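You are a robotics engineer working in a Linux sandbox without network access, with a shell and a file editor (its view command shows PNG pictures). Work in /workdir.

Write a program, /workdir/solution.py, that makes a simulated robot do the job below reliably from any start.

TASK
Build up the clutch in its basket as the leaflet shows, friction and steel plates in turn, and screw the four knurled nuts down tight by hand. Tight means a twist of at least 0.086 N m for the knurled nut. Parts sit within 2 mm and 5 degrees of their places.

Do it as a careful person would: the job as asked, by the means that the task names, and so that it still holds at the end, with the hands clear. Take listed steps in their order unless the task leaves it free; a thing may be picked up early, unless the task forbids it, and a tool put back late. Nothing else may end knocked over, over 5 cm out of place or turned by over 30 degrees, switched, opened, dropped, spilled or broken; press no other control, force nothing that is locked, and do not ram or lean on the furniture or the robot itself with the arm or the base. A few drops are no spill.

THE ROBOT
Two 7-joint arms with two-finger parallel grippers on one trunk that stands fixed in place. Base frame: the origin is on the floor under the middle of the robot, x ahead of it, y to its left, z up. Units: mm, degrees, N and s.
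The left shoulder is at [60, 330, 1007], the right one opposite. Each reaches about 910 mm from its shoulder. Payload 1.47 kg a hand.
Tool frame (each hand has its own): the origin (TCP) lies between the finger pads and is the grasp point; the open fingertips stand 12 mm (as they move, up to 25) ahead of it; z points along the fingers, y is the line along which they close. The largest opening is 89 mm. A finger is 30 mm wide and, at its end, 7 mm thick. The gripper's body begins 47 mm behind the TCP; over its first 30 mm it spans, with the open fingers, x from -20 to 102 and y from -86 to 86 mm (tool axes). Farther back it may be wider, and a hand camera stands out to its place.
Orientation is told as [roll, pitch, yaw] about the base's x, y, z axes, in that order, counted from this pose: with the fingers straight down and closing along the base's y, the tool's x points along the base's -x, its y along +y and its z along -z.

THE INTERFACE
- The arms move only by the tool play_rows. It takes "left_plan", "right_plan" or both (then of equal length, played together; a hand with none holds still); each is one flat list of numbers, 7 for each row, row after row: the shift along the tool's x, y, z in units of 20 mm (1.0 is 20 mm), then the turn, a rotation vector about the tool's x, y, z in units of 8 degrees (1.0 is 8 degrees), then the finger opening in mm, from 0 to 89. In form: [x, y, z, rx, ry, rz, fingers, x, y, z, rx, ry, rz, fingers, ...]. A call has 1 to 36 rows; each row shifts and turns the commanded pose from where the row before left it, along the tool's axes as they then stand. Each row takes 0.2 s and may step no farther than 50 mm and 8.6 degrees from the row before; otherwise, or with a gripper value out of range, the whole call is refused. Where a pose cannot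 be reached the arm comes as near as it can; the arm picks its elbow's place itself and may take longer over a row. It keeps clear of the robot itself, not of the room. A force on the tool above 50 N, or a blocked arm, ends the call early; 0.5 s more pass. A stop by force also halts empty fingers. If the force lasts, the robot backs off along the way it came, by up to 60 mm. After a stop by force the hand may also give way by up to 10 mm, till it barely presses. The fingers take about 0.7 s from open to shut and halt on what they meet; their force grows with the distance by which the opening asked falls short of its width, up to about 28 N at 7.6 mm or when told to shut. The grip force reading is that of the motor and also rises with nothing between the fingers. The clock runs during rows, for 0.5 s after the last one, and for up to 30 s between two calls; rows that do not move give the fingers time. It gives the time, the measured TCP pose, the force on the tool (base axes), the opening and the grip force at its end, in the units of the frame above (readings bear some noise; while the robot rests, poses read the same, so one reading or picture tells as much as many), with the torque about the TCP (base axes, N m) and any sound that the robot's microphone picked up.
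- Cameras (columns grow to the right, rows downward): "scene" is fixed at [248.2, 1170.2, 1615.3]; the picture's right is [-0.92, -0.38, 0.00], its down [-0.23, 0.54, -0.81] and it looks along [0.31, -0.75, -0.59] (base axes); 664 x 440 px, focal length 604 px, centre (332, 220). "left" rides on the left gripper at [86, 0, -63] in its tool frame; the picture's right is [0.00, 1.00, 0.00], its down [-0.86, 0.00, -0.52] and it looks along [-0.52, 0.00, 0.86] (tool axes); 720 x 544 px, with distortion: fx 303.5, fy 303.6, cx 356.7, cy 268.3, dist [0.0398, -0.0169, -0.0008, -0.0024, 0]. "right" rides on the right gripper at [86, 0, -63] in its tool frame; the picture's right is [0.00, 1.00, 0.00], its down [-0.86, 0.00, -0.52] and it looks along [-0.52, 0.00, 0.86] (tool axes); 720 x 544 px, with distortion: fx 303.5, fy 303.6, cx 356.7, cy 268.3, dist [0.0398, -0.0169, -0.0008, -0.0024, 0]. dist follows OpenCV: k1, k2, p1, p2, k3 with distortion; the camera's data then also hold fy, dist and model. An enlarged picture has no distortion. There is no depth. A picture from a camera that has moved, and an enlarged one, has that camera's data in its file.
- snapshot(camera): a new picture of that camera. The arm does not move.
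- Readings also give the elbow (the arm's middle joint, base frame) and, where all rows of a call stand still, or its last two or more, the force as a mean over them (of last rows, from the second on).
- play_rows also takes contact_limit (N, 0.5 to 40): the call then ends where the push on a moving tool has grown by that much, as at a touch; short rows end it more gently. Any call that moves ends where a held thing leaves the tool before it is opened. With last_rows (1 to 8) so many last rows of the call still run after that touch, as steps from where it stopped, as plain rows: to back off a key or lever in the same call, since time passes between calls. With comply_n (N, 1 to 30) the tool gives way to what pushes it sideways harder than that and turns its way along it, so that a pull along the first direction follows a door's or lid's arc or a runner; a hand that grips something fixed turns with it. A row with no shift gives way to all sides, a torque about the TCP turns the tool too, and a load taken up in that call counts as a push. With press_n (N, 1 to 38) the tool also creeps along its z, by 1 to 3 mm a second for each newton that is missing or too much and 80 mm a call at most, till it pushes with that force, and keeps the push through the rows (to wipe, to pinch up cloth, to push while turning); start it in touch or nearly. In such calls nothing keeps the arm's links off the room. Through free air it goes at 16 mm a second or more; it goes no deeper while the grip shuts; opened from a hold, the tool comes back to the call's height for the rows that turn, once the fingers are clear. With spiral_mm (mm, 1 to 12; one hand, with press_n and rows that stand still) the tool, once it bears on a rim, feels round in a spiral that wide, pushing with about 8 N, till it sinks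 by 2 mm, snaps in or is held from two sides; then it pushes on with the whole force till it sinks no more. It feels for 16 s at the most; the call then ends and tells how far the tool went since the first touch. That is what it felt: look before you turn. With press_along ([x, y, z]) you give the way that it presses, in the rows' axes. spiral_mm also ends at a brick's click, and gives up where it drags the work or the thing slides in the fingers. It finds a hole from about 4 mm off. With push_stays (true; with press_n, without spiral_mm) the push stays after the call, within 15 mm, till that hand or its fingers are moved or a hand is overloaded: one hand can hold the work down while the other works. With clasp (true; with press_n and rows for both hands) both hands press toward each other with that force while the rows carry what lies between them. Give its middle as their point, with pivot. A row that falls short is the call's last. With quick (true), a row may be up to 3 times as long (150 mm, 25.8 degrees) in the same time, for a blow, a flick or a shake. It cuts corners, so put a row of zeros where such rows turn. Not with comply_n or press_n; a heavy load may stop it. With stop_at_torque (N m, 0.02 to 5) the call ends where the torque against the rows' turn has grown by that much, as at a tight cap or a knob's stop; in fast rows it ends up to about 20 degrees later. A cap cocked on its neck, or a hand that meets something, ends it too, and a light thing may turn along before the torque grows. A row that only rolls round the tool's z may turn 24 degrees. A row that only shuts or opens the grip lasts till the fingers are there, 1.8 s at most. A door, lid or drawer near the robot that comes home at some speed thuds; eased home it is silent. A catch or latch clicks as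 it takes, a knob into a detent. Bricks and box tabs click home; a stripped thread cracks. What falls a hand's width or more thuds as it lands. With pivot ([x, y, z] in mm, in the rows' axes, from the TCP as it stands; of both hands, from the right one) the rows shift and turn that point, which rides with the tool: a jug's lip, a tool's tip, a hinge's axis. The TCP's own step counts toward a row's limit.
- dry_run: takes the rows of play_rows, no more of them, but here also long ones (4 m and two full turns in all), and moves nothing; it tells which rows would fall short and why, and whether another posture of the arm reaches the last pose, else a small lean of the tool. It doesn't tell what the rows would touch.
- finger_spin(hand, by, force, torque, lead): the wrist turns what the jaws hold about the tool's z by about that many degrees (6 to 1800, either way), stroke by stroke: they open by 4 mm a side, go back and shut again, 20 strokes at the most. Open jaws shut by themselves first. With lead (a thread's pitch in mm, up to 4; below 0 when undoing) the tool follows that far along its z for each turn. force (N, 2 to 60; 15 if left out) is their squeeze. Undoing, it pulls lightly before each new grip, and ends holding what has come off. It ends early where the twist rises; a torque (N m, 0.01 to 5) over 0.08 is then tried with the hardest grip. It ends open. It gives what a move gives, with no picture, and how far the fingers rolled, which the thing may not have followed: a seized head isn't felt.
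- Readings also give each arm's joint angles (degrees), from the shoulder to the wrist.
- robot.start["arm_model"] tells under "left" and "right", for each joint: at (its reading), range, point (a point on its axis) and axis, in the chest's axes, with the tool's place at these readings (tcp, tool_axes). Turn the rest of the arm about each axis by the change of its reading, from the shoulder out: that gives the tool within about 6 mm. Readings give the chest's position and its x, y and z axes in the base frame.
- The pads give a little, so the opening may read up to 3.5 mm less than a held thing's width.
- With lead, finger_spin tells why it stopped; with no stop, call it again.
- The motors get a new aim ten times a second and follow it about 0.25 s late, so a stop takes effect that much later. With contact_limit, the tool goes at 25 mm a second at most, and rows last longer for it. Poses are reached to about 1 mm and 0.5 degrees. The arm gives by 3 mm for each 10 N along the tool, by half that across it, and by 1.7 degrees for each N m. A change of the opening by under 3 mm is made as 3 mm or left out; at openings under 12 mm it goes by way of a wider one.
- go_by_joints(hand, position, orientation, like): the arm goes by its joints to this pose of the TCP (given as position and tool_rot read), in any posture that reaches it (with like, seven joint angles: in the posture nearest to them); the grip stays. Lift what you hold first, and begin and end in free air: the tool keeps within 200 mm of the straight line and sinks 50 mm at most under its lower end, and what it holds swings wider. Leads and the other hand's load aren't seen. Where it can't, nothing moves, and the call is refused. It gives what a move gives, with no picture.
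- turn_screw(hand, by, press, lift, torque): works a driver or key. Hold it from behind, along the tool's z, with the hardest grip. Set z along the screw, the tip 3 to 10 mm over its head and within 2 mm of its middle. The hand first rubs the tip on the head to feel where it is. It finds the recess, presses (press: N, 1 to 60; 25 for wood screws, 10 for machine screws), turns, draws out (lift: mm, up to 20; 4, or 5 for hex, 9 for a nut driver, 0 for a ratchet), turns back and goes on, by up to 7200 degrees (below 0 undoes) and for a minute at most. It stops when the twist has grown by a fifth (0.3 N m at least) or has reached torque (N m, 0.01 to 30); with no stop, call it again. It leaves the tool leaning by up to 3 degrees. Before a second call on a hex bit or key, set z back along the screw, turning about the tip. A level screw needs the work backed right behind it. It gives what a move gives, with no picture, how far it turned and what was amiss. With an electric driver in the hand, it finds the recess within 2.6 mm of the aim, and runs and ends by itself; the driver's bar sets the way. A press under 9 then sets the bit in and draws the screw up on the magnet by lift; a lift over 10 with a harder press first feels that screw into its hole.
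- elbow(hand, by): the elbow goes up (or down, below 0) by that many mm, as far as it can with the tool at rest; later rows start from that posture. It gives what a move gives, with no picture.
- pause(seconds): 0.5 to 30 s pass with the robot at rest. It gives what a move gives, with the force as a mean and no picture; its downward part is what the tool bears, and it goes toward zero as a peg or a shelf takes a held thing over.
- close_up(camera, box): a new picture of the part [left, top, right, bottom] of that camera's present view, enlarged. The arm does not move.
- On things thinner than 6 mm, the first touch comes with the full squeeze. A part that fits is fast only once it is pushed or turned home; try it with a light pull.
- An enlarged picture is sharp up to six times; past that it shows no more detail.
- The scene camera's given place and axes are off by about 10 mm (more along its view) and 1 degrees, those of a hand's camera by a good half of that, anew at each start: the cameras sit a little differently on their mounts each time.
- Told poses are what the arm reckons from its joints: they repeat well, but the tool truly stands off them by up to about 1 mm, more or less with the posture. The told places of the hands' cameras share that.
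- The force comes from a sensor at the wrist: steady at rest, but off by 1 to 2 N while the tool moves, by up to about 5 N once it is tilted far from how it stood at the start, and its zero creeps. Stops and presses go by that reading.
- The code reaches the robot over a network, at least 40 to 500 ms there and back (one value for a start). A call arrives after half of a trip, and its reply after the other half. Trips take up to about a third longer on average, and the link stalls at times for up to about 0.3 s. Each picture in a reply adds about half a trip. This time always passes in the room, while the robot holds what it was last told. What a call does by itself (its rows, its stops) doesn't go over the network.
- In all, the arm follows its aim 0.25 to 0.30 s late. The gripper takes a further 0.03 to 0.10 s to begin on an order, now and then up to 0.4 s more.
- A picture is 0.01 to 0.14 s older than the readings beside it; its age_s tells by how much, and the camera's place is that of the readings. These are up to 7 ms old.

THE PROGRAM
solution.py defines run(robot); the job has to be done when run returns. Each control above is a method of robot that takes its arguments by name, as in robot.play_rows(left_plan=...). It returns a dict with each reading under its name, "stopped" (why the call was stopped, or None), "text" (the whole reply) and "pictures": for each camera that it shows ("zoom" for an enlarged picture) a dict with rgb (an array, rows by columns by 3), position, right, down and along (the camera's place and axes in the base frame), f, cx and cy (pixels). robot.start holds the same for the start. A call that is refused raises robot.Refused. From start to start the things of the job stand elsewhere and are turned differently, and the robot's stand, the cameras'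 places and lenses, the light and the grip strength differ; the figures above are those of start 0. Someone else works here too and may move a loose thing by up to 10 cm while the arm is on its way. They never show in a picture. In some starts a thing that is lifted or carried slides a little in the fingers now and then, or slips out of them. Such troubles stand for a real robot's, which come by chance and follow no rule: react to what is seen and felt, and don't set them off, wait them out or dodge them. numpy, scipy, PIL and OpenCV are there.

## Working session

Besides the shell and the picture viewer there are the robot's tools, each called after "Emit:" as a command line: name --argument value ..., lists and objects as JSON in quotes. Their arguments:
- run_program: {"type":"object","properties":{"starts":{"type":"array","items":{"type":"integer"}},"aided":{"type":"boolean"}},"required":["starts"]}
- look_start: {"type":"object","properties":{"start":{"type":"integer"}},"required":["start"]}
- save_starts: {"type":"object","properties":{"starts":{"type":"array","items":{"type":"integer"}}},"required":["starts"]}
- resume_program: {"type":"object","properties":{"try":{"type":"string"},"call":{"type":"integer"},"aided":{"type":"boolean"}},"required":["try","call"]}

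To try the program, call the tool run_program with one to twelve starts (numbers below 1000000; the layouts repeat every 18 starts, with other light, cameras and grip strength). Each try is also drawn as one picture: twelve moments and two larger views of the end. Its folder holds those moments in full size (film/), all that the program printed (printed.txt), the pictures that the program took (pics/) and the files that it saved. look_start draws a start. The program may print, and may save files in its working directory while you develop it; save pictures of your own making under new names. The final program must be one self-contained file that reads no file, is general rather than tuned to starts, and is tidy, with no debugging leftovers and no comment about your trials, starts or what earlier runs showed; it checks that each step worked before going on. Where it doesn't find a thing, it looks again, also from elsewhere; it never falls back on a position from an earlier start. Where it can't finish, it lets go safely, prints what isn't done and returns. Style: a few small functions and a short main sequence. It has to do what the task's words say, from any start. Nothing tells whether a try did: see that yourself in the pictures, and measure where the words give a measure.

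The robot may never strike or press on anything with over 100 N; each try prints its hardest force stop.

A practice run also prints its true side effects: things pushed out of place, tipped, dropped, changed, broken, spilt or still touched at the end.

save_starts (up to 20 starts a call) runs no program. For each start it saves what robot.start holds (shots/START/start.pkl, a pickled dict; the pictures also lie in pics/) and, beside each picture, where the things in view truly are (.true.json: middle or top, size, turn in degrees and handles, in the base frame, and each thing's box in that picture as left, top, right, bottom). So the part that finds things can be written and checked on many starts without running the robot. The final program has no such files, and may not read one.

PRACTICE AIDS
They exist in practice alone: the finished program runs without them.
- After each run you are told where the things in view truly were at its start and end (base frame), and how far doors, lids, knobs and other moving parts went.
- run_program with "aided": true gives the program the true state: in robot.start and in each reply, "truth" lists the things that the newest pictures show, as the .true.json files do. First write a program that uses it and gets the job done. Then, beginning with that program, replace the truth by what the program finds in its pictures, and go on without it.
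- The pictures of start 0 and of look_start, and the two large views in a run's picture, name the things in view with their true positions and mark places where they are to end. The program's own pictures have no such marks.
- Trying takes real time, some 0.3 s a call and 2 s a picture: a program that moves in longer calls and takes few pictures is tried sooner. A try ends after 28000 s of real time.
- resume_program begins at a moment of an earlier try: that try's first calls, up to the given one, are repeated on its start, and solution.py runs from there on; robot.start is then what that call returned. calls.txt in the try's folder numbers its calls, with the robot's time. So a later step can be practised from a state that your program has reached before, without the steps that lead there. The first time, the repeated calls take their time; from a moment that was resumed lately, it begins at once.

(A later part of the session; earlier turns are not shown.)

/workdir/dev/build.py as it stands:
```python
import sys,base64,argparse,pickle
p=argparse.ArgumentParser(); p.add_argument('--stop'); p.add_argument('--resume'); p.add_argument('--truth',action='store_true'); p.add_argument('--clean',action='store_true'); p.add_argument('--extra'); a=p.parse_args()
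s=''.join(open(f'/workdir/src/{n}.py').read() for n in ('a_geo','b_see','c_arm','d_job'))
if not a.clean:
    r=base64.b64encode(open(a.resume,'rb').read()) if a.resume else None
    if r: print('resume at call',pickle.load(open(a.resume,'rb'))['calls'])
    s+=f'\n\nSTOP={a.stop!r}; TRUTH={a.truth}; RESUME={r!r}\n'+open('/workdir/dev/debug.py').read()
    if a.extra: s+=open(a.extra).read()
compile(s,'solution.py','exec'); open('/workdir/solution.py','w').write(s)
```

```bash
cd /workdir; head -c 29000 src/d_job.py
```

```text
# ---------------------------------------------------------------- finding the parts

PLATES = (FRICTION, STEEL, FRICTION, STEEL, FRICTION, STEEL, FRICTION)
LOOSE = (HUB, FRICTION, STEEL, PRESSURE, SPRING, NUT, LIFTER)
EYE, CARRY, CLEAR = 235, 112, 66    # above the bench: the camera for a look, a load, and all loose things
STATIONS = (('right', 690, -170), ('left', 690, 430), ('left', 715, 130))


class Work:
    """The arms and what is known of the bench."""

    def __init__(self, robot):
        self.left, self.right = Arm(robot, 'left'), Arm(robot, 'right')
        self.bench = 740.      # a first guess at its height; measured along with the cameras
        self.basket = self.hub = None
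        self.loose = {}        # for each kind of part, where such parts were last seen
        self.vacated = {}      # for each kind, where the left hand first took one, and its heading there
        self.busy = None       # the arm that is over the bench
        self.taken = None      # the part that it holds, and the tool's pose for putting it back

    def use(self, arm):
        """Send the other arm out of the way."""
        if self.busy not in (None, arm):
            self.busy.stand_by()
        self.busy = arm
        return arm

    def look_down(self, arm, point, size, heading=0., lean=15., height=EYE, opening=None):
        """A picture from straight above the point."""
        tool = hand_pose((*point[:2], self.bench + height), heading, lean) @ shift(*-CAMERA[:3, 3])
        self.use(arm).travel(tool, self.bench + CARRY, opening=opening, rest=3)
        return arm.look(point, size)

    def overview(self, station):
        side, x, y = station
        middle = shift(x, y, self.bench)
        return self.look_down(getattr(self, side), middle[:3, 3], 420, height=340, opening=89), middle


def calibrate(work, station, part):
    """Find how the hand's camera sits, from views of one plate.  Tells the plate's height."""
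    arm = getattr(work, station[0])
    for _ in range(3):
        view, middle = work.overview(station)
        plates = spot(view, part, raised(middle, part.rest), 200)
        if not plates:
            station = station[0], station[1] - 40, station[2] + 60 * arm.sign
            continue
        plate = min(plates, key=lambda pose: norm(pose[:3, 3] - arm.shoulder))
        views, poses = [], []
        for heading, lean, height, aside in ((0, 15, 200, 0), (-45, 15, 90, 0), (-45, 0, 130, -30), (0, 0, 90, 0),
                                             (45, 0, 130, 30), (45, 18, 90, 0), (0, 18, 90, -30)):
            arm.go(hand_pose(plate[:3, 3] + (0, aside, height), heading, lean), rest=3)
            view = arm.look(plate[:3, 3], 170)
            for pose in spot(view, part, plate, 30)[:1]:
                views.append(view)
                poses.append(pose)
        if len(views) >= 6:
            mount, plate, score = find_mount(views, poses, part)
            if score > .7:
                arm.mount = mount
                return plate[2, 3]
    raise Trouble(f'the {arm.side} camera could not be set up on a {part.name}')


def survey(work, attempt, missed=None):
    """Look over the whole bench, from other places with each attempt, and note where the parts lie."""
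    seen = {part: [] for part in (BASKET, *LOOSE, FALLEN.get(missed, HUB))}
    for side, x, y in STATIONS:
        dx, dy = ((0, 0), (30, 40), (-50, -40))[attempt % 3]
        view, middle = work.overview((side, x + dx, y + dy))
        for part, poses in seen.items():
            spread = LEVEL if part.radius > 30 else RESTING
            for pose in spot(view, part, raised(middle, part.rest), 220, spread, .5):
                if all(apart(pose, other) > 12 for other in poses):
                    poses.append(pose)
    baskets = seen.pop(BASKET)
    if work.basket is None:
        if not baskets:
            return
        work.basket = baskets[0]
    work.loose = {part: [pose for pose in poses if apart(pose, work.basket) > 50] for part, poses in seen.items()}
    work.loose[STEEL] = [pose for pose in work.loose[STEEL] if all(apart(pose, hub) > 12 for hub in seen[HUB])]
    small = work.loose[SPRING] + work.loose[NUT]
    work.loose[LIFTER] = [pose for pose in work.loose[LIFTER] if sum(12 < apart(pose, p) < 70 for p in small) > 3]


def frame_size(part):
    return 170 if part.radius > 30 else 60


def look_for(work, part):
    """Look closely at the noted places until one has the part.  Tells its pose and the view; else None."""
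    places = work.loose.get(part, [])
    places.sort(key=lambda pose: (apart(pose, work.basket) > 50, norm(pose[:3, 3] - work.left.shoulder)))
    while places:
        guess = places.pop(0)
        far = not work.left.reaches(hand_pose(guess[:3, 3], work.left.bearing(guess), 8, TIP))
        arm = work.right if far and guess[1, 3] < 0 and part.radius > 30 else work.left
        view = work.look_down(arm, guess[:3, 3], frame_size(part), opening=min(44, part.width + 8))
        if part.radius > 30:
            poses = spot(view, part, guess, 15) or spot(view, part, guess, 15, FREE)
        else:
            poses = spot(view, part, guess, 15, RESTING, heights={0, work.bench - guess[2, 3]})
        if poses:
            return poses[0], view
    return None


def find(work, part):
    """A loose part's pose and the view of it.  One that has fallen over is first stood up."""
    for attempt in range(5):
        sight = look_for(work, part)
        if sight:
            return sight
        fallen = look_for(work, FALLEN.get(part))
        if fallen:
            stand_up(work, part, fallen[0])
        else:
            survey(work, attempt, part)
    raise Trouble(f'no {part.name} was found')


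# ---------------------------------------------------------------- taking and carrying
# A grasp is the tool's pose in the frame of the part that it holds.  The ring plates are held
# from within by spreading the fingers, so that they stay level when let go; all else is pinched.

def free_opening(part):
    return part.width + (-6 if part in PLATES else 6)


def turned_to(heading, part, pose, grasp):
    """The part at this pose or a like one, turned so that the tool is headed as nearly as can be that way."""
    turn = wrap(heading - yaw_of(pose @ grasp))
    return pose @ shift(rz=part.period * round(turn / part.period) if part.period else turn)


def ring_grips(work, arm, part, pose, view):
    """Tool poses with the fingers inside a plate's ring, where the bench below is clear, the best first."""
    clutter = cv2.GaussianBlur(view.clutter(pose, 45), (0, 0), 2)
    prints = np.array([(x, side * (part.width / 2 + y), 0)
                       for x in (-20, -16, -8, 0, 8, 16, 20) for y in (-4, 0, 4) for side in (1, -1)])
    options = []
    for heading in range(-60, 61, 3):
        turn = heading - yaw_of(pose)
        askew = abs(wrap(turn, part.period)) * (part is STEEL)    # to its teeth, and so later to the studs
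        if askew > 9:
            continue
        x, y, _ = np.round(prints @ shift(rz=turn)[:3, :3].T).astype(int).T + 45
        for lean in range(10 if arm is work.left else 4, 25):
            depth = 2 + 15 * np.tan(np.radians(lean))
            tool = pose @ hand_pose(part.middle[:3] / 2, turn, lean, tip(part.width) - depth)
            tool = raised(tool, max(0, work.bench - lowest_tip(tool, part.width - 11)))
            options.append((100 * clutter[y, x].mean() + lean + askew + abs(heading) / 20, tool))
    return [tool for _, tool in sorted(options, key=lambda option: option[0])]


def roomiest(work, pose, tools):
    """The tool poses for a small part, first those that keep the fingers clear of its neighbours."""
    view, level = work.left.look(pose[:3, 3], 130), shift(*pose[:2, 3], work.bench + BOARD)
    others = [other @ part.middle for part in (SPRING, NUT) for other in spot(view, part, level, 55, RESTING)
              if apart(other, pose) > 8]

    def room(tool):
        return min([12] + [norm(np.maximum(abs(inv(tool) @ other)[:2] - (15, 25.5), 0)) for other in others])

    return sorted(tools, key=lambda tool: -round(room(tool)))


def grips(work, part, pose, view, grasp, heading):
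    """The tool poses from which the part may be taken, the best first, and the opening for them."""
    arm = work.busy
    if part in PLATES:
        return ring_grips(work, arm, part, pose, view), part.width - 11
    if arm is work.right:
        return [hand_pose(pose[:3, 3] + (0, 0, 13), 0, lean, TIP) for lean in (8, 12, 16)], 40
    if part.period:
        return [turned_to(arm.bearing(pose), part, pose, grasp) @ grasp], 75 if part is HUB else 36
    headings = heading + np.array(sorted(range(-90, 91, 10), key=abs))
    return roomiest(work, pose, [turned_to(h, part, pose, grasp) @ grasp for h in headings]), part.width + 9


def descend(work, arm, tool, opening=None):
    """Go over all loose things to the tool's pose, feeling the way down.  Tells whether it got there."""
    clear = CARRY if apart(tool, work.basket) < 100 else CLEAR
    height = max(36, work.bench + clear - lowest_tip(tool, opening or 16))
    arm.travel(raised(tool, height), work.bench + CARRY, opening=opening, rest=3)
    arm.settle(raised(tool, height), 1)
    if arm.lower(height - 3) > 2:
        return False
    arm.go(tool, step=3., rest=0)
    return True


def pick(work, part, pose, tools, opening):
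    """Grip the part from the first of these tool poses that is in reach, and lift it.  Tells the grasp."""
    arm = work.busy
    tool = next(filter(arm.reaches, tools), None)
    if tool is None:
        raise Trouble(f'the {part.name} lies out of reach')
    if arm is work.left:
        work.vacated.setdefault(part, (shift(*pose[:3, 3]), yaw_of(tool)))
    if not descend(work, arm, tool, opening):
        raise Trouble(f'the fingers met something above the {part.name}')
    work.taken = part, tool
    if part in PLATES:
        arm.jaws(part.width + 8)
    elif abs(arm.jaws(0) - part.width) > 4:
        raise Trouble(f'the fingers did not close on the {part.name}')
    grasp = inv(pose) @ arm.pose
    arm.go(raised(arm.aim, 20), step=8., rest=0)
    arm.go(raised(arm.aim, work.bench + CARRY - 20 - pose[2, 3]), step=25., rest=0)
    return grasp


def take(work, part, grasp=None, heading=0.):
    """Bring a part of this kind into the left hand, by way of the right one if need be.  Tells the grasp."""
    for _ in range(3):
        pose, view = find(work, part)
        held = pick(work, part, pose, *grips(work, part, pose, view, grasp, heading))
        if work.busy is work.left:
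            return held
        hand_over(work, part, held)
    raise Trouble(f'the {part.name} does not come within reach of the left hand')


def in_hand(arm, part, grasp):
    """The grasp as the camera sees it now."""
    guess = arm.pose @ inv(grasp)
    if part in PLATES or abs(arm.read('gripper_width') - part.width) < 4:
        view = arm.look(guess @ part.middle, 150 if part.period else 50)
        if part.period:
            starts, spread = [guess] + likely_poses(view, part, guess, 12)[:1], FREE
        else:
            starts, spread = [arm.pose @ shift(y=y) @ inv(grasp) for y in (0, 1.2, -1.2)], (.1, 2, 3, .5, 1, .01)
        fits = [fit(view, part, raised(start, up), spread) for start in starts for up in (0, 2, -2)]
        pose, score = max(fits, key=lambda result: result[1])
        if score > .35:
            aside = between(arm.pose, pose)[1]    # fingers let a thing go midway between them
            return inv(pose) @ arm.pose @ shift(y=aside)
    raise Trouble(f'the {part.name} is no longer held as it was taken')


def carry(work, arm, part, grasp, goal, height):
    """Hold the part that high over its goal, wherever it now sits in the fingers.  Tells the grasp."""
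    arm.travel(raised(goal @ grasp, work.bench + CARRY - goal[2, 3]), 0, step=30.)
    seen = in_hand(arm, part, grasp)
    for _ in range(3):
        grasp = seen
        arm.settle(raised(goal @ grasp, height), .8 if part in PLATES else .5)
        seen = in_hand(arm, part, grasp)
        slid = between(inv(grasp), inv(seen))
        if norm(slid[:3]) < 1.5 and norm(slid[3:]) < 3:
            return grasp
    raise Trouble(f'the {part.name} keeps sliding in the fingers')


def feed(arm, depth, limit=4.):
    """Lower what is held by about the depth.  Where it catches on the way, try a little to each side."""
    goal = raised(arm.aim, -depth)
    short = arm.lower(depth, limit)
    for x, y in ((0, 0), (.9, 0), (-.9, 0), (0, .9), (0, -.9), (1, 1), (-1, -1), (1, -1), (-1, 1)):
        if short > 5:
            arm.settle(shift(x, y, short + 1.5) @ goal, .4)
            short = arm.lower(arm.aim[2, 3] - goal[2, 3], limit)
    if short > 5:
        raise Trouble('the part does not go in')


def let_go(work, opening):
    """Free what is held and draw the fingers up, with a feel for anything that comes along."""
    arm = work.busy
    arm.jaws(opening)
    work.taken = None
    if arm.play(arm.rows(raised(arm.aim, 12), step=4., rest=0), contact_limit=8):
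        raise Trouble('the fingers caught on something')


def hand_over(work, part, grasp):
    """Lay what the right hand holds on a vacated place of the rack, for the left hand."""
    if STEEL not in work.vacated:
        raise Trouble(f'there is no place to hand the {part.name} over')
    arm, (place, heading) = work.right, work.vacated[STEEL]
    goal = place @ shift(rz=wrap(heading - yaw_of(grasp)))
    carry(work, arm, part, grasp, goal, 20)
    arm.lower(17.5 if part in PLATES else 20, 3)
    let_go(work, 36 if part in PLATES else free_opening(part))
    work.loose[part].append(goal)


def put_back(work):
    """Lay down whatever the hand may still hold at the place where it was taken."""
    if work.taken:
        (part, tool), arm = work.taken, work.busy
        if tool is not None and (part in PLATES or arm.read('gripper_width') > 4):
            descend(work, arm, tool)
        let_go(work, free_opening(part))


def lay_out(work, model, pose):
    """Move a fallen part to the hub's vacated place, with its top to the left.  Tells its new pose."""
    arm, (place, _) = work.left, work.vacated[HUB]
    tools = [arm.within_reach(pose @ hand_pose((x, 0, 0), turn, 0, TIP)) for x in (0, -10, 10) for turn in (0, 180)]
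    tools = [raised(tool, pose[2, 3] + 1.5 - lowest_tip(tool, 24)) for tool in tools]
    grasp = pick(work, model, pose, roomiest(work, pose, tools), model.width + 8)
    arm.go(hand_pose(place[:3, 3] + (0, 0, CARRY), 0, 0, TIP), rest=0)
    descend(work, arm, place @ shift(z=.5, rz=75) @ grasp)
    let_go(work, free_opening(model))
    work.loose[model] = [place @ shift(rz=75)]
    sight = look_for(work, model)
    if sight is None:
        raise Trouble(f'the {model.name} has rolled away')
    return turned_to(75, model, sight[0], np.eye(4))


def stand_up(work, part, pose):
    """Take a fallen part by its upper stretch and swing the hand until it stands: the lifter in its hole."""
    arm, model, (place, _) = work.left, FALLEN[part], work.vacated[HUB]
    tilt, depth, corner = 20, -2, -4    # released at this tilt, it rocks upright; the pads end at the corner
    if part is LIFTER:
        hole = look_in(work, HOLE, raised(work.vacated[LIFTER][0], BOARD - LIFTER.rest), RESTING)
        if hole is None:
            raise Trouble("the lifter's hole was not found")
        place, tilt, depth = shift(*hole[:3, 3]), 5, 6
    pose = lay_out(work, model, pose)
    grasp = pick(work, model, pose, [pose @ hand_pose((corner + 15, 0, 3.6), 0, -10, TIP)], part.width + 8)
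    grasp = inv(shift(model.edges[:, 0].min(), 0, part.width / 2, ry=90)) @ grasp @ shift(y=inv(grasp)[1, 3])
    tool = place @ shift(z=-depth, rz=arm.bearing(place)) @ shift(ry=tilt) @ grasp
    arm.travel(raised(tool, 50), work.bench + CARRY, rest=3)
    arm.settle(raised(tool, 50), 1)
    feed(arm, 50, 3)
    let_go(work, free_opening(part))
    work.loose[part].append(shift(*place[:2, 3], work.bench + part.rest))


# ---------------------------------------------------------------- building up the clutch

def stud_tops(work):
    """Crosswise, a far one first."""
    tops = [work.hub @ shift(rz=angle) @ shift(25, 0, STUD_TOP) for angle in (45, 135, 225, 315)]
    far = int(np.argmax([norm(top[:3, 3] - work.left.shoulder) for top in tops]))
    return [shift(*tops[(far + k) % 4][:3, 3]) for k in (0, 2, 1, 3)]


def look_in(work, part, guess, spread, heading=None):
    """The part's pose in the clutch, from above; None if it is seen from no side."""
    heading = work.left.bearing(guess) if heading is None else heading
    for turn in (0, 25, -25):
        view = work.look_down(work.left, (guess @ part.middle)[:3], frame_size(part) - 20, heading + turn)
        heights = (0, 12, 24, 36) if turn and part in (HUB, PRESSURE) else (0,)    # it may be stuck on the way
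        poses = spot(view, part, guess, 5, spread, .5 if part is LIFTER else .35, heights)
        if poses:
            return poses[0]
    if part in (FRICTION, STEEL_RIM) and view.has_colour(part, guess):
        return raised(guess, 5)    # it is there, but lies askew
    return None


def install(work, part, seat, put, play):
    """Put a part in until it is seen to lie at its seat's height, within the play.  Tells its pose."""
    def seen():
        model = STEEL_RIM if part is STEEL else part
        pose = look_in(work, model, seat, FREE if model.period else LEVEL)
        return pose, pose is not None and abs(pose[2, 3] - seat[2, 3]) < play and tilt_of(pose) < 2.5

    for attempt in range(5):
        try:
            put(work, part, seat)
        except Trouble as trouble:
            print(f'Trying again: {trouble}.')
            put_back(work)
            survey(work, attempt, part)
        pose, seated = seen()
        for twist in (2, 5, 12, 20):
            if pose is not None and not seated and part in PLATES:
                rub_down(work, seat, twist)
                pose, seated = seen()
        if seated:
            return pose
        if pose is not None:
            if part in PLATES and pose[2, 3] < work.hub[2, 3] + SPLINES + 4:
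                break
            work.loose[part].append(pose)
    raise Trouble(f'the {part.name} could not be seated')


def put_hub(work, part, seat):
    arm = work.left
    grasp = take(work, part, hand_pose((0, 0, 46), 45, 12, 7))
    carry(work, arm, part, grasp, turned_to(arm.bearing(seat), part, seat, grasp), RIM + 5)
    feed(arm, RIM + 8, 6)
    let_go(work, 66)


def put_plate(work, part, seat):
    """Lower a plate into the basket's mouth, in line with the slots or splines, and let it sink in."""
    arm = work.left
    grasp = take(work, part)
    carry(work, arm, part, grasp, turned_to(0, part, seat, grasp), work.hub[2, 3] + RIM + 12 - seat[2, 3])
    arm.lower(lowest_tip(arm.aim, free_opening(part)) - work.hub[2, 3] - SPLINES - 1.5)
    let_go(work, free_opening(part))


def rub_down(work, seat, twist):
    """Press on a plate that hangs, with a fingertip on each side of the hub, and rub it round until it drops."""
    arm = work.left
    tool = hand_pose(work.hub[:3, 3] + (2, 0, RIM + 12), yaw_of(work.basket), 9, tip(83))
    arm.travel(tool, work.bench + CARRY, opening=83, step=15., rest=3)
    arm.lower(lowest_tip(arm.aim, 83) - seat[2, 3])
    turns = np.arange(24) * np.pi / 4
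    ring = [shift(1.5 * np.cos(a), 1.5 * np.sin(a)) @ arm.aim @ shift(rz=twist * np.sin(a / 3)) for a in turns]
    arm.play([(pose, 83) for pose in [arm.aim] * 4 + ring + [arm.aim] * 2], press_n=6)
    let_go(work, 83)


def put_lifter(work, part, seat):
    """The pads hold it near their front edge, so that their backings pass behind the studs."""
    arm = work.left
    heading = arm.bearing(seat) + wrap(yaw_of(work.hub) + 45 - arm.bearing(seat), 90)
    grasp = take(work, part, hand_pose((0, 0, 21), 0, 8, TIP) @ shift(-10.5), heading)
    carry(work, arm, part, grasp, turned_to(heading, part, seat, grasp), 40)
    feed(arm, 42)
    let_go(work, 21)


def put_pressure_plate(work, part, seat):
    arm, height = work.left, work.hub[2, 3] + STUD_TOP + 5 - seat[2, 3]
    grasp = take(work, part, hand_pose((0, 0, 13), 45, 8, TIP) @ shift(-11))
    carry(work, arm, part, grasp, turned_to(arm.bearing(seat), part, seat, grasp), height)
    feed(arm, height)
    let_go(work, 29)


def put_spring(work, part, seat):
    arm, heading = work.left, work.left.bearing(seat)
    grasp = take(work, part, hand_pose((0, 0, 15), 0, 16, TIP), heading)
    carry(work, arm, part, grasp, turned_to(heading, part, seat, grasp), work.hub[2, 3] + STUD_TOP + 5 - seat[2, 3])
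    feed(arm, lowest_tip(arm.aim) - work.hub[2, 3] - KNOB - 2.5, 3)
    let_go(work, 21)


def find_stud(work, top, heading=None):
    pose = look_in(work, STUD, top, RESTING, heading)
    if pose is None:
        raise Trouble('a stud is not where it should be')
    return shift(*pose[:3, 3])


def fit_hub(work):
    basket = look_in(work, BASKET, work.basket, LEVEL, -45)
    if basket is None:
        raise Trouble('the basket is not where it was seen')
    work.basket = basket
    hub = install(work, HUB, basket, put_hub, 3)
    work.hub = shift(*hub[:3, 3], rz=yaw_of(hub))


def fit_plate(work, part, height):
    seat = shift(*work.hub[:3, 3], rz=yaw_of(work.basket if part is FRICTION else work.hub))
    install(work, part, raised(seat, height), put_plate, 1.6)


def fit_lifter(work):
    install(work, LIFTER, raised(work.hub, 6), put_lifter, 7)


def fit_pressure_plate(work):
    install(work, PRESSURE, raised(work.hub, 22.5), put_pressure_plate, 2)


def fit_spring(work, top):
    install(work, SPRING, raised(find_stud(work, top), 27.5 - STUD_TOP), put_spring, 7)


# ---------------------------------------------------------------- the nuts

PITCH, THREAD = 1., 5.     # mm a turn, and how far a nut is screwed down
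SUNK = 7.5                 # how far a tight nut's underside lies below the stud's top
TIGHT = .086               # N m


class Wrench:
    """The left hand at one stud.  It turns about the upright through a point between its fingertips."""

    def __init__(self, arm, top):
        self.arm, self.point, self.lowest = arm, None, None
        for lean, sweep in product(range(4, 25, 2), (119, 102, 85)):
            headings = arm.bearing(top) + np.arange(sweep / 2, -sweep / 2 - 1, -8.5)
            if all(arm.reaches(hand_pose(raised(top, 12)[:3, 3], heading, lean, TIP)) for heading in headings):
                self.lean, self.sweep, self.headings = lean, sweep, headings
                return
        raise Trouble('a stud is out of reach')

    def next_stroke(self):
        """The poses of a clockwise stroke that follows the thread down."""
        heights = np.maximum(self.point[2] + (self.headings - self.headings[0]) * PITCH / 360, self.lowest)
        self.point[2] = heights[-1]
        return [hand_pose((*self.point[:2], z), h, self.lean, TIP) for h, z in zip(self.headings, heights)]

    def play(self, steps):
        if self.arm.play(steps):
            raise Trouble('the hand was stopped while turning a nut')

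    def new_grip(self, stroke):
        return [(pose, 22) for pose in [self.arm.aim] * 2 + stroke[-2::-1]] + [(stroke[0], 0)] * 3

    def spin(self, held=False):
        stroke = self.next_stroke()
        self.play(([] if held else self.new_grip(stroke)) + [(pose, 0) for pose in stroke[1:] + stroke[-1:]])

    def torque(self):
        lever = (self.arm.read('position') - self.point) / 1000
        return (self.arm.read('moment') + np.cross(lever, self.arm.read('force')))[2]

    def twist(self):
        """A stroke in short steps.  Tells the greatest torque in it, over that with the fingers open."""
        stroke, felt = self.next_stroke(), []
        self.play(self.new_grip(stroke))
        for first in range(1, len(stroke), 2):
            self.play([(pose, 0) for pose in stroke[first:first + 2]])
            felt.append(self.torque())
        self.arm.jaws(22)
        return max(felt) - self.torque()

    def tighten(self, turns, wanted):
        """Turn until so many strokes have met the twist of a tight nut.  Tells whether any has."""
        tight = 0
        for _ in range(int(turns * 360 / self.sweep)):
            tight += self.twist() > TIGHT
            if tight == wanted:
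                break
        return tight > 0


def put_nut(work, part, seat):
    """Set a nut on its stud and screw it down."""
    arm, top = work.left, raised(seat, SUNK)
    wrench = Wrench(arm, top)
    grasp = take(work, part, hand_pose((0, 0, 6.5), 0, wrench.lean, TIP), wrench.headings[0])
    carry(work, arm, part, grasp, turned_to(wrench.headings[0], part, top, grasp), 4)
    if arm.lower(11, 3) < 1:
        raise Trouble('the nut did not meet its stud')
    work.taken = part, None
    wrench.point = (arm.aim @ shift(z=TIP))[:3, 3]
    wrench.lowest = wrench.point[2] - THREAD - .5
    wrench.spin(held=True)
    wrench.point[:2] = top[:2, 3]
    for _ in range(int((THREAD / PITCH - .8) * 360 / wrench.sweep)):
        wrench.spin()
    wrench.tighten(3, 3)
    let_go(work, 22)


def fit_nut(work, top):
    install(work, NUT, raised(find_stud(work, top), -SUNK), put_nut, 12)


def retighten(work, top):
    arm, wrench = work.left, Wrench(work.left, top)
    nut = look_in(work, NUT, raised(top, -SUNK), RESTING)
    if nut is None:
        raise Trouble('a nut is not on its stud')
    wrench.point = nut[:3, 3] + (0, 0, 6.5)
    wrench.lowest = wrench.point[2]
    above = hand_pose(wrench.point + (0, 0, 18), wrench.headings[-1], wrench.lean, TIP)
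    arm.travel(above, work.bench + CARRY, opening=22, rest=3)
    arm.settle(above)
    if arm.lower(18) > 3:
        raise Trouble('the fingers met something beside a nut')
    tight = wrench.tighten(6, 1)
    let_go(work, 22)
    if not tight:
        raise Trouble('a nut does not come tight')


# ---------------------------------------------------------------- the job

def prepare(work):
    work.right.unfold()
    work.left.unfold()
    work.bench = calibrate(work, STATIONS[1], FRICTION) - RAILS
    calibrate(work, STATIONS[0], STEEL)
    for attempt in range(3):
        survey(work, attempt)
        if work.basket is not None:
            return
    raise Trouble('the basket was not found')


def steps(work):
    """The leaflet's steps in their order, each with its name."""
    yield 'finding the parts', prepare, ()
    yield 'the hub', fit_hub, ()
    height = 4.4
    for number, part in enumerate(PLATES, 1):
        yield f'plate {number} ({part.name})', fit_plate, (part, height)
        height += part.edges[:, 2].max()
    yield 'the lifter', fit_lifter, ()
    yield 'the pressure plate', fit_pressure_plate, ()
    for name, step in (('spring', fit_spring), ('nut', fit_nut), ('final tightening', retighten)):
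        for number, top in enumerate(stud_tops(work), 1):
            yield f'{name} {number}', step, (top,)


def run(robot):
    work = Work(robot)
    for name, step, arguments in steps(work):
        try:
            step(work, *arguments)
        except (Trouble, robot.Refused) as trouble:
            print(f'Not done: {name} and all after it, because {trouble}.')
            put_back(work)
            break
    work.busy.stand_by()
```

```bash
cd /workdir; python3 dev/build.py --truth --extra dev/x5.py
```

```text
(no output)
```

Emit:
run_program --starts '[0,3,14]' --aided true

```text
start 0: the program ran to its end; ended at 921 s after 286 calls; force stops 0; side effects: none; picture: runs/032_start0/film.png
truly, at the start (base frame, mm): clutch hub middle [611.0, 217.0, 769.0], turned -83.0 degrees; friction plate middle [602.0, 371.0, 751.0], turned -72.0 degrees; steel plate middle [618.0, -57.0, 750.0], turned -90.0 degrees; friction plate middle [612.0, 510.0, 751.0], turned -72.0 degrees; steel plate middle [602.0, -196.0, 750.0], turned -76.0 degrees; friction plate middle [745.0, 360.0, 751.0], turned -72.0 degrees; steel plate middle [761.0, -74.0, 750.0], turned -62.0 degrees; friction plate middle [756.0, 500.0, 751.0], turned -72.0 degrees; pressure plate middle [745.0, -213.0, 760.0], turned -87.0 degrees; clutch lifter middle [653.0, 83.0, 755.0], turned -88.0 degrees; clutch spring middle [654.0, 43.0, 770.0], turned -88.0 degrees; clutch spring middle [695.0, 124.0, 770.0], turned -88.0 degrees; clutch spring middle [697.0, 84.0, 770.0], turned -88.0 degrees; clutch spring middle [698.0, 44.0, 770.0], turned -88.0 degrees; knurled nut middle [607.0, 121.0, 765.0], turned -178.0 degrees; knurled nut middle [609.0, 81.0, 765.0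], turned -178.0 degrees
truly, at the end (base frame, mm): clutch hub middle [785.0, 160.0, 805.0], turned -90.0 degrees; friction plate middle [602.0, 371.0, 751.0], turned -72.0 degrees; steel plate middle [618.0, -57.0, 750.0], turned -90.0 degrees; friction plate middle [612.0, 510.0, 751.0], turned -72.0 degrees; steel plate middle [602.0, -196.0, 750.0], turned -76.0 degrees; friction plate middle [745.0, 360.0, 751.0], turned -72.0 degrees; steel plate middle [761.0, -74.0, 750.0], turned -62.0 degrees; friction plate middle [756.0, 500.0, 751.0], turned -72.0 degrees; clutch lifter middle [603.0, 258.0, 748.0], turned -133.0 degrees; clutch spring middle [654.0, 42.0, 770.0], turned -111.0 degrees; clutch spring middle [695.0, 124.0, 770.0], turned -88.0 degrees; clutch spring middle [697.0, 84.0, 770.0], turned -88.0 degrees; clutch spring middle [698.0, 44.0, 770.0], turned -88.0 degrees; knurled nut middle [591.0, 238.0, 747.0], turned 37.0 degrees; knurled nut middle [609.0, 81.0, 765.0], turned -178.0 degrees; knurled nut middle [610.0, 41.0, 765.0], turned -178.0 degrees

start 3: the program ran to its end; ended at 1006 s after 339 calls; force stops 0; side effects: clutch spring on the floor; picture: runs/032_start3/film.png
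truly, at the start (base frame, mm): clutch hub middle [604.0, 207.0, 769.0], turned -68.0 degrees; friction plate middle [612.0, 371.0, 751.0], turned -66.0 degrees; steel plate middle [656.0, -76.0, 750.0], turned -92.0 degrees; friction plate middle [609.0, 511.0, 751.0], turned -66.0 degrees; steel plate middle [634.0, -215.0, 750.0], turned -78.0 degrees; friction plate middle [756.0, 374.0, 751.0], turned -66.0 degrees; steel plate middle [798.0, -99.0, 750.0], turned -64.0 degrees; friction plate middle [753.0, 514.0, 751.0], turned -66.0 degrees; pressure plate middle [776.0, -237.0, 760.0], turned -89.0 degrees; clutch lifter middle [652.0, 65.0, 755.0], turned -87.0 degrees; clutch spring middle [654.0, 25.0, 770.0], turned -87.0 degrees; clutch spring middle [694.0, 107.0, 770.0], turned -87.0 degrees; clutch spring middle [696.0, 67.0, 770.0], turned -87.0 degrees; clutch spring middle [698.0, 27.0, 770.0], turned -87.0 degrees; knurled nut middle [606.0, 103.0, 765.0], turned -177.0 degrees; knurled nut middle [608.0, 63.0, 765.0], turned -177.0 degrees
truly, at the end (base frame, mm): clutch hub middle [785.0, 160.0, 805.0], turned -90.0 degrees; friction plate middle [612.0, 371.0, 751.0], turned -66.0 degrees; steel plate middle [656.0, -76.0, 750.0], turned -92.0 degrees; friction plate middle [609.0, 511.0, 751.0], turned -66.0 degrees; steel plate middle [634.0, -215.0, 750.0], turned -78.0 degrees; friction plate middle [756.0, 374.0, 751.0], turned -66.0 degrees; steel plate middle [798.0, -99.0, 750.0], turned -64.0 degrees; friction plate middle [753.0, 514.0, 751.0], turned -66.0 degrees; clutch lifter middle [602.0, 199.0, 748.0], turned 165.0 degrees; clutch spring middle [694.0, 107.0, 770.0], turned -87.0 degrees; clutch spring middle [696.0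, 67.0, 770.0], turned -87.0 degrees; clutch spring middle [698.0, 28.0, 770.0], turned -87.0 degrees; knurled nut middle [603.0, 206.0, 764.0], turned 165.0 degrees; knurled nut middle [608.0, 63.0, 765.0], turned -177.0 degrees; knurled nut middle [610.0, 23.0, 765.0], turned -177.0 degrees; knurled nut middle [650.0, 105.0, 765.0], turned -177.0 degrees

start 14: the program ran to its end; ended at 488 s after 189 calls; force stops 0; side effects: none; picture: runs/032_start14/film.png
truly, at the start (base frame, mm): clutch hub middle [631.0, 213.0, 769.0], turned -77.0 degrees; friction plate middle [624.0, 365.0, 751.0], turned -66.0 degrees; steel plate middle [602.0, -83.0, 750.0], turned -75.0 degrees; friction plate middle [620.0, 505.0, 751.0], turned -66.0 degrees; steel plate middle [621.0, -222.0, 750.0], turned -61.0 degrees; friction plate middle [768.0, 369.0, 751.0], turned -66.0 degrees; steel plate middle [744.0, -63.0, 750.0], turned -47.0 degrees; friction plate middle [764.0, 509.0, 751.0], turned -66.0 degrees; pressure plate middle [764.0, -202.0, 760.0], turned -72.0 degrees; clutch lifter middle [587.0, 78.0, 755.0], turned -88.0 degrees; clutch spring middle [589.0, 38.0, 770.0], turned -88.0 degrees; clutch spring middle [630.0, 119.0, 770.0], turned -88.0 degrees; clutch spring middle [631.0, 79.0, 770.0], turned -88.0 degrees; clutch spring middle [633.0, 39.0, 770.0], turned -88.0 degrees; knurled nut middle [542.0, 116.0, 765.0], turned -178.0 degrees; knurled nut middle [543.0, 76.0, 765.0], turned -178.0 degrees
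truly, at the end (base frame, mm): clutch hub middle [785.0, 159.0, 805.0], turned -90.0 degrees; friction plate middle [621.0, 370.0, 751.0], turned -71.0 degrees; steel plate middle [602.0, -83.0, 750.0], turned -75.0 degrees; friction plate middle [620.0, 505.0, 751.0], turned -66.0 degrees; steel plate middle [621.0, -222.0, 750.0], turned -61.0 degrees; friction plate middle [768.0, 369.0, 751.0], turned -66.0 degrees; steel plate middle [744.0, -63.0, 750.0], turned -47.0 degrees; friction plate middle [764.0, 509.0, 751.0], turned -66.0 degrees; pressure plate middle [764.0, -202.0, 760.0], turned -72.0 degrees; clutch lifter middle [611.0, 317.0, 746.0], turned 172.0 degrees; clutch spring middle [589.0, 38.0, 770.0], turned -88.0 degrees; clutch spring middle [630.0, 119.0, 770.0], turned -88.0 degrees; clutch spring middle [631.0, 79.0, 770.0], turned -88.0 degrees; clutch spring middle [633.0, 39.0, 770.0], turned -88.0 degrees; knurled nut middle [542.0, 116.0, 765.0], turned -178.0 degrees; knurled nut middle [543.0, 76.0, 765.0], turned -178.0 degrees
Not done: lifter and all after it, because the left arm was stopped on its way.
e "solution.py", line 413, in travel
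    self.go(*[p for p, q in ((start, self.aim), (end, pose)) if p[2, 3] > q[2, 3] + .5], pose, **how)
    ~~~~~~~^^^^^^^^^^^^^^^^^^^^^^^^^^^^^^^^^^^^^^^^^^^^^^^^^^^^^^^^^^^^^^^^^^^^^^^^^^^^^^^^^^^^^^^^^^
  File "solution.py", line 406, in go
    raise Trouble(f'the {self.side} arm was stopped on its way')
<run_path>.Trouble: the left arm was stopped on its way
```

```bash
cd /workdir; sed -n '/== lifter/,$p' runs/032_start0/log.txt | grep -v "spot v.*\(friction\|steel\|pressure\|basket\|hub\)" | cut -c1-260 | head -150
```

```text
(no output)
```

```bash
cd /workdir; cat dev/sh2.py; cat dev/off2.py; ls runs/032_start0 | grep -v "^[vd][0-9]"
```

```text
import sys,cv2,numpy as np,os,pickle
cols=int(sys.argv[1]); ims=[]
for n in sys.argv[2:]:
    if not n.startswith('dev'): n='runs/'+n
    if os.path.exists(f'{n}.png'): a=cv2.imread(f'{n}.png')
    elif os.path.exists(f'{n}.jpg'): a=cv2.imread(f'{n}.jpg')
    elif n.endswith(('.png','.jpg')): a=cv2.imread(n)
    else:
        r=pickle.load(open(f'{n}.pkl','rb')); p=r['pictures']; a=(p.get('zoom') or list(p.values())[0])['rgb'][:,:,::-1]
    im=np.zeros((546,720,3),np.uint8); a=a[:546,:720]; im[:a.shape[0],:a.shape[1]]=a
    cv2.putText(im,n[5:],(5,20),0,.7,(0,0,255),2); ims.append(im)
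while len(ims)%cols: ims.append(ims[0]*0)
im=np.vstack([np.hstack(ims[i:i+cols]) for i in range(0,len(ims),cols)])
if im.shape[1]>1700: im=cv2.resize(im,None,fx=1700/im.shape[1],fy=1700/im.shape[1],interpolation=cv2.INTER_AREA)
cv2.imwrite('dev/show.png',im)
import pickle,re,glob,time
exec(open('/workdir/src/a_geo.py').read()+open('/workdir/src/b_see.py').read()+open('/workdir/src/c_arm.py').read()+open('/workdir/src/d_job.py').read())
np.set_printoptions(precision=2,suppress=True,linewidth=200)
def view(run,n):
    d=pickle.load(open(f'/workdir/runs/{run}/v{n:03d}.pkl','rb')); P=d['pose']
    v=View(dict(position=P[:3,3],right=P[:3,0],down=P[:3,1],along=P[:3,2],f=d['focal'],cx=d['centre'][0],cy=d['centre'][1],rgb=cv2.imread(f'/workdir/runs/{run}/v{n:03d}.jpg')[:,:,::-1]),np.eye(4))
    v.tool=d['tool']; v.width=d['width']; v.told=d['told']; return v
def v6(M): return np.r_[M[:3,3],yaw_of(M),tilt_of(M)]
def draw(v,part,poses,im=None,col=(0,0,255)):
    im=v.rgb[:,:,::-1].copy() if im is None else im
    for p in poses:
        for u in v.pixels(placed(part.edges,p)[:,:3]): cv2.circle(im,tuple(np.clip(u*16,-1e5,1e5).astype(int).tolist()),12,col,-1,cv2.LINE_AA,4)
    return im
def sheet(ims,cols):
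    ims=[cv2.copyMakeBorder(i[:546,:720],0,546-min(546,i.shape[0]),0,720-min(720,i.shape[1]),0) for i in ims]
    while len(ims)%cols: ims.append(ims[0]*0)
    im=np.vstack([np.hstack(ims[i:i+cols]) for i in range(0,len(ims),cols)])
    if im.shape[1]>1700: im=cv2.resize(im,None,fx=1700/im.shape[1],fy=1700/im.shape[1],interpolation=cv2.INTER_AREA)
    cv2.imwrite('/workdir/dev/show.png',im)
calls.txt
film
film.png
log.txt
pics
printed.txt
solution.py
stand_60.jpg
state_the_hub.pkl
topple_lifter.jpg
topple_nut.jpg
topple_spring.jpg
```

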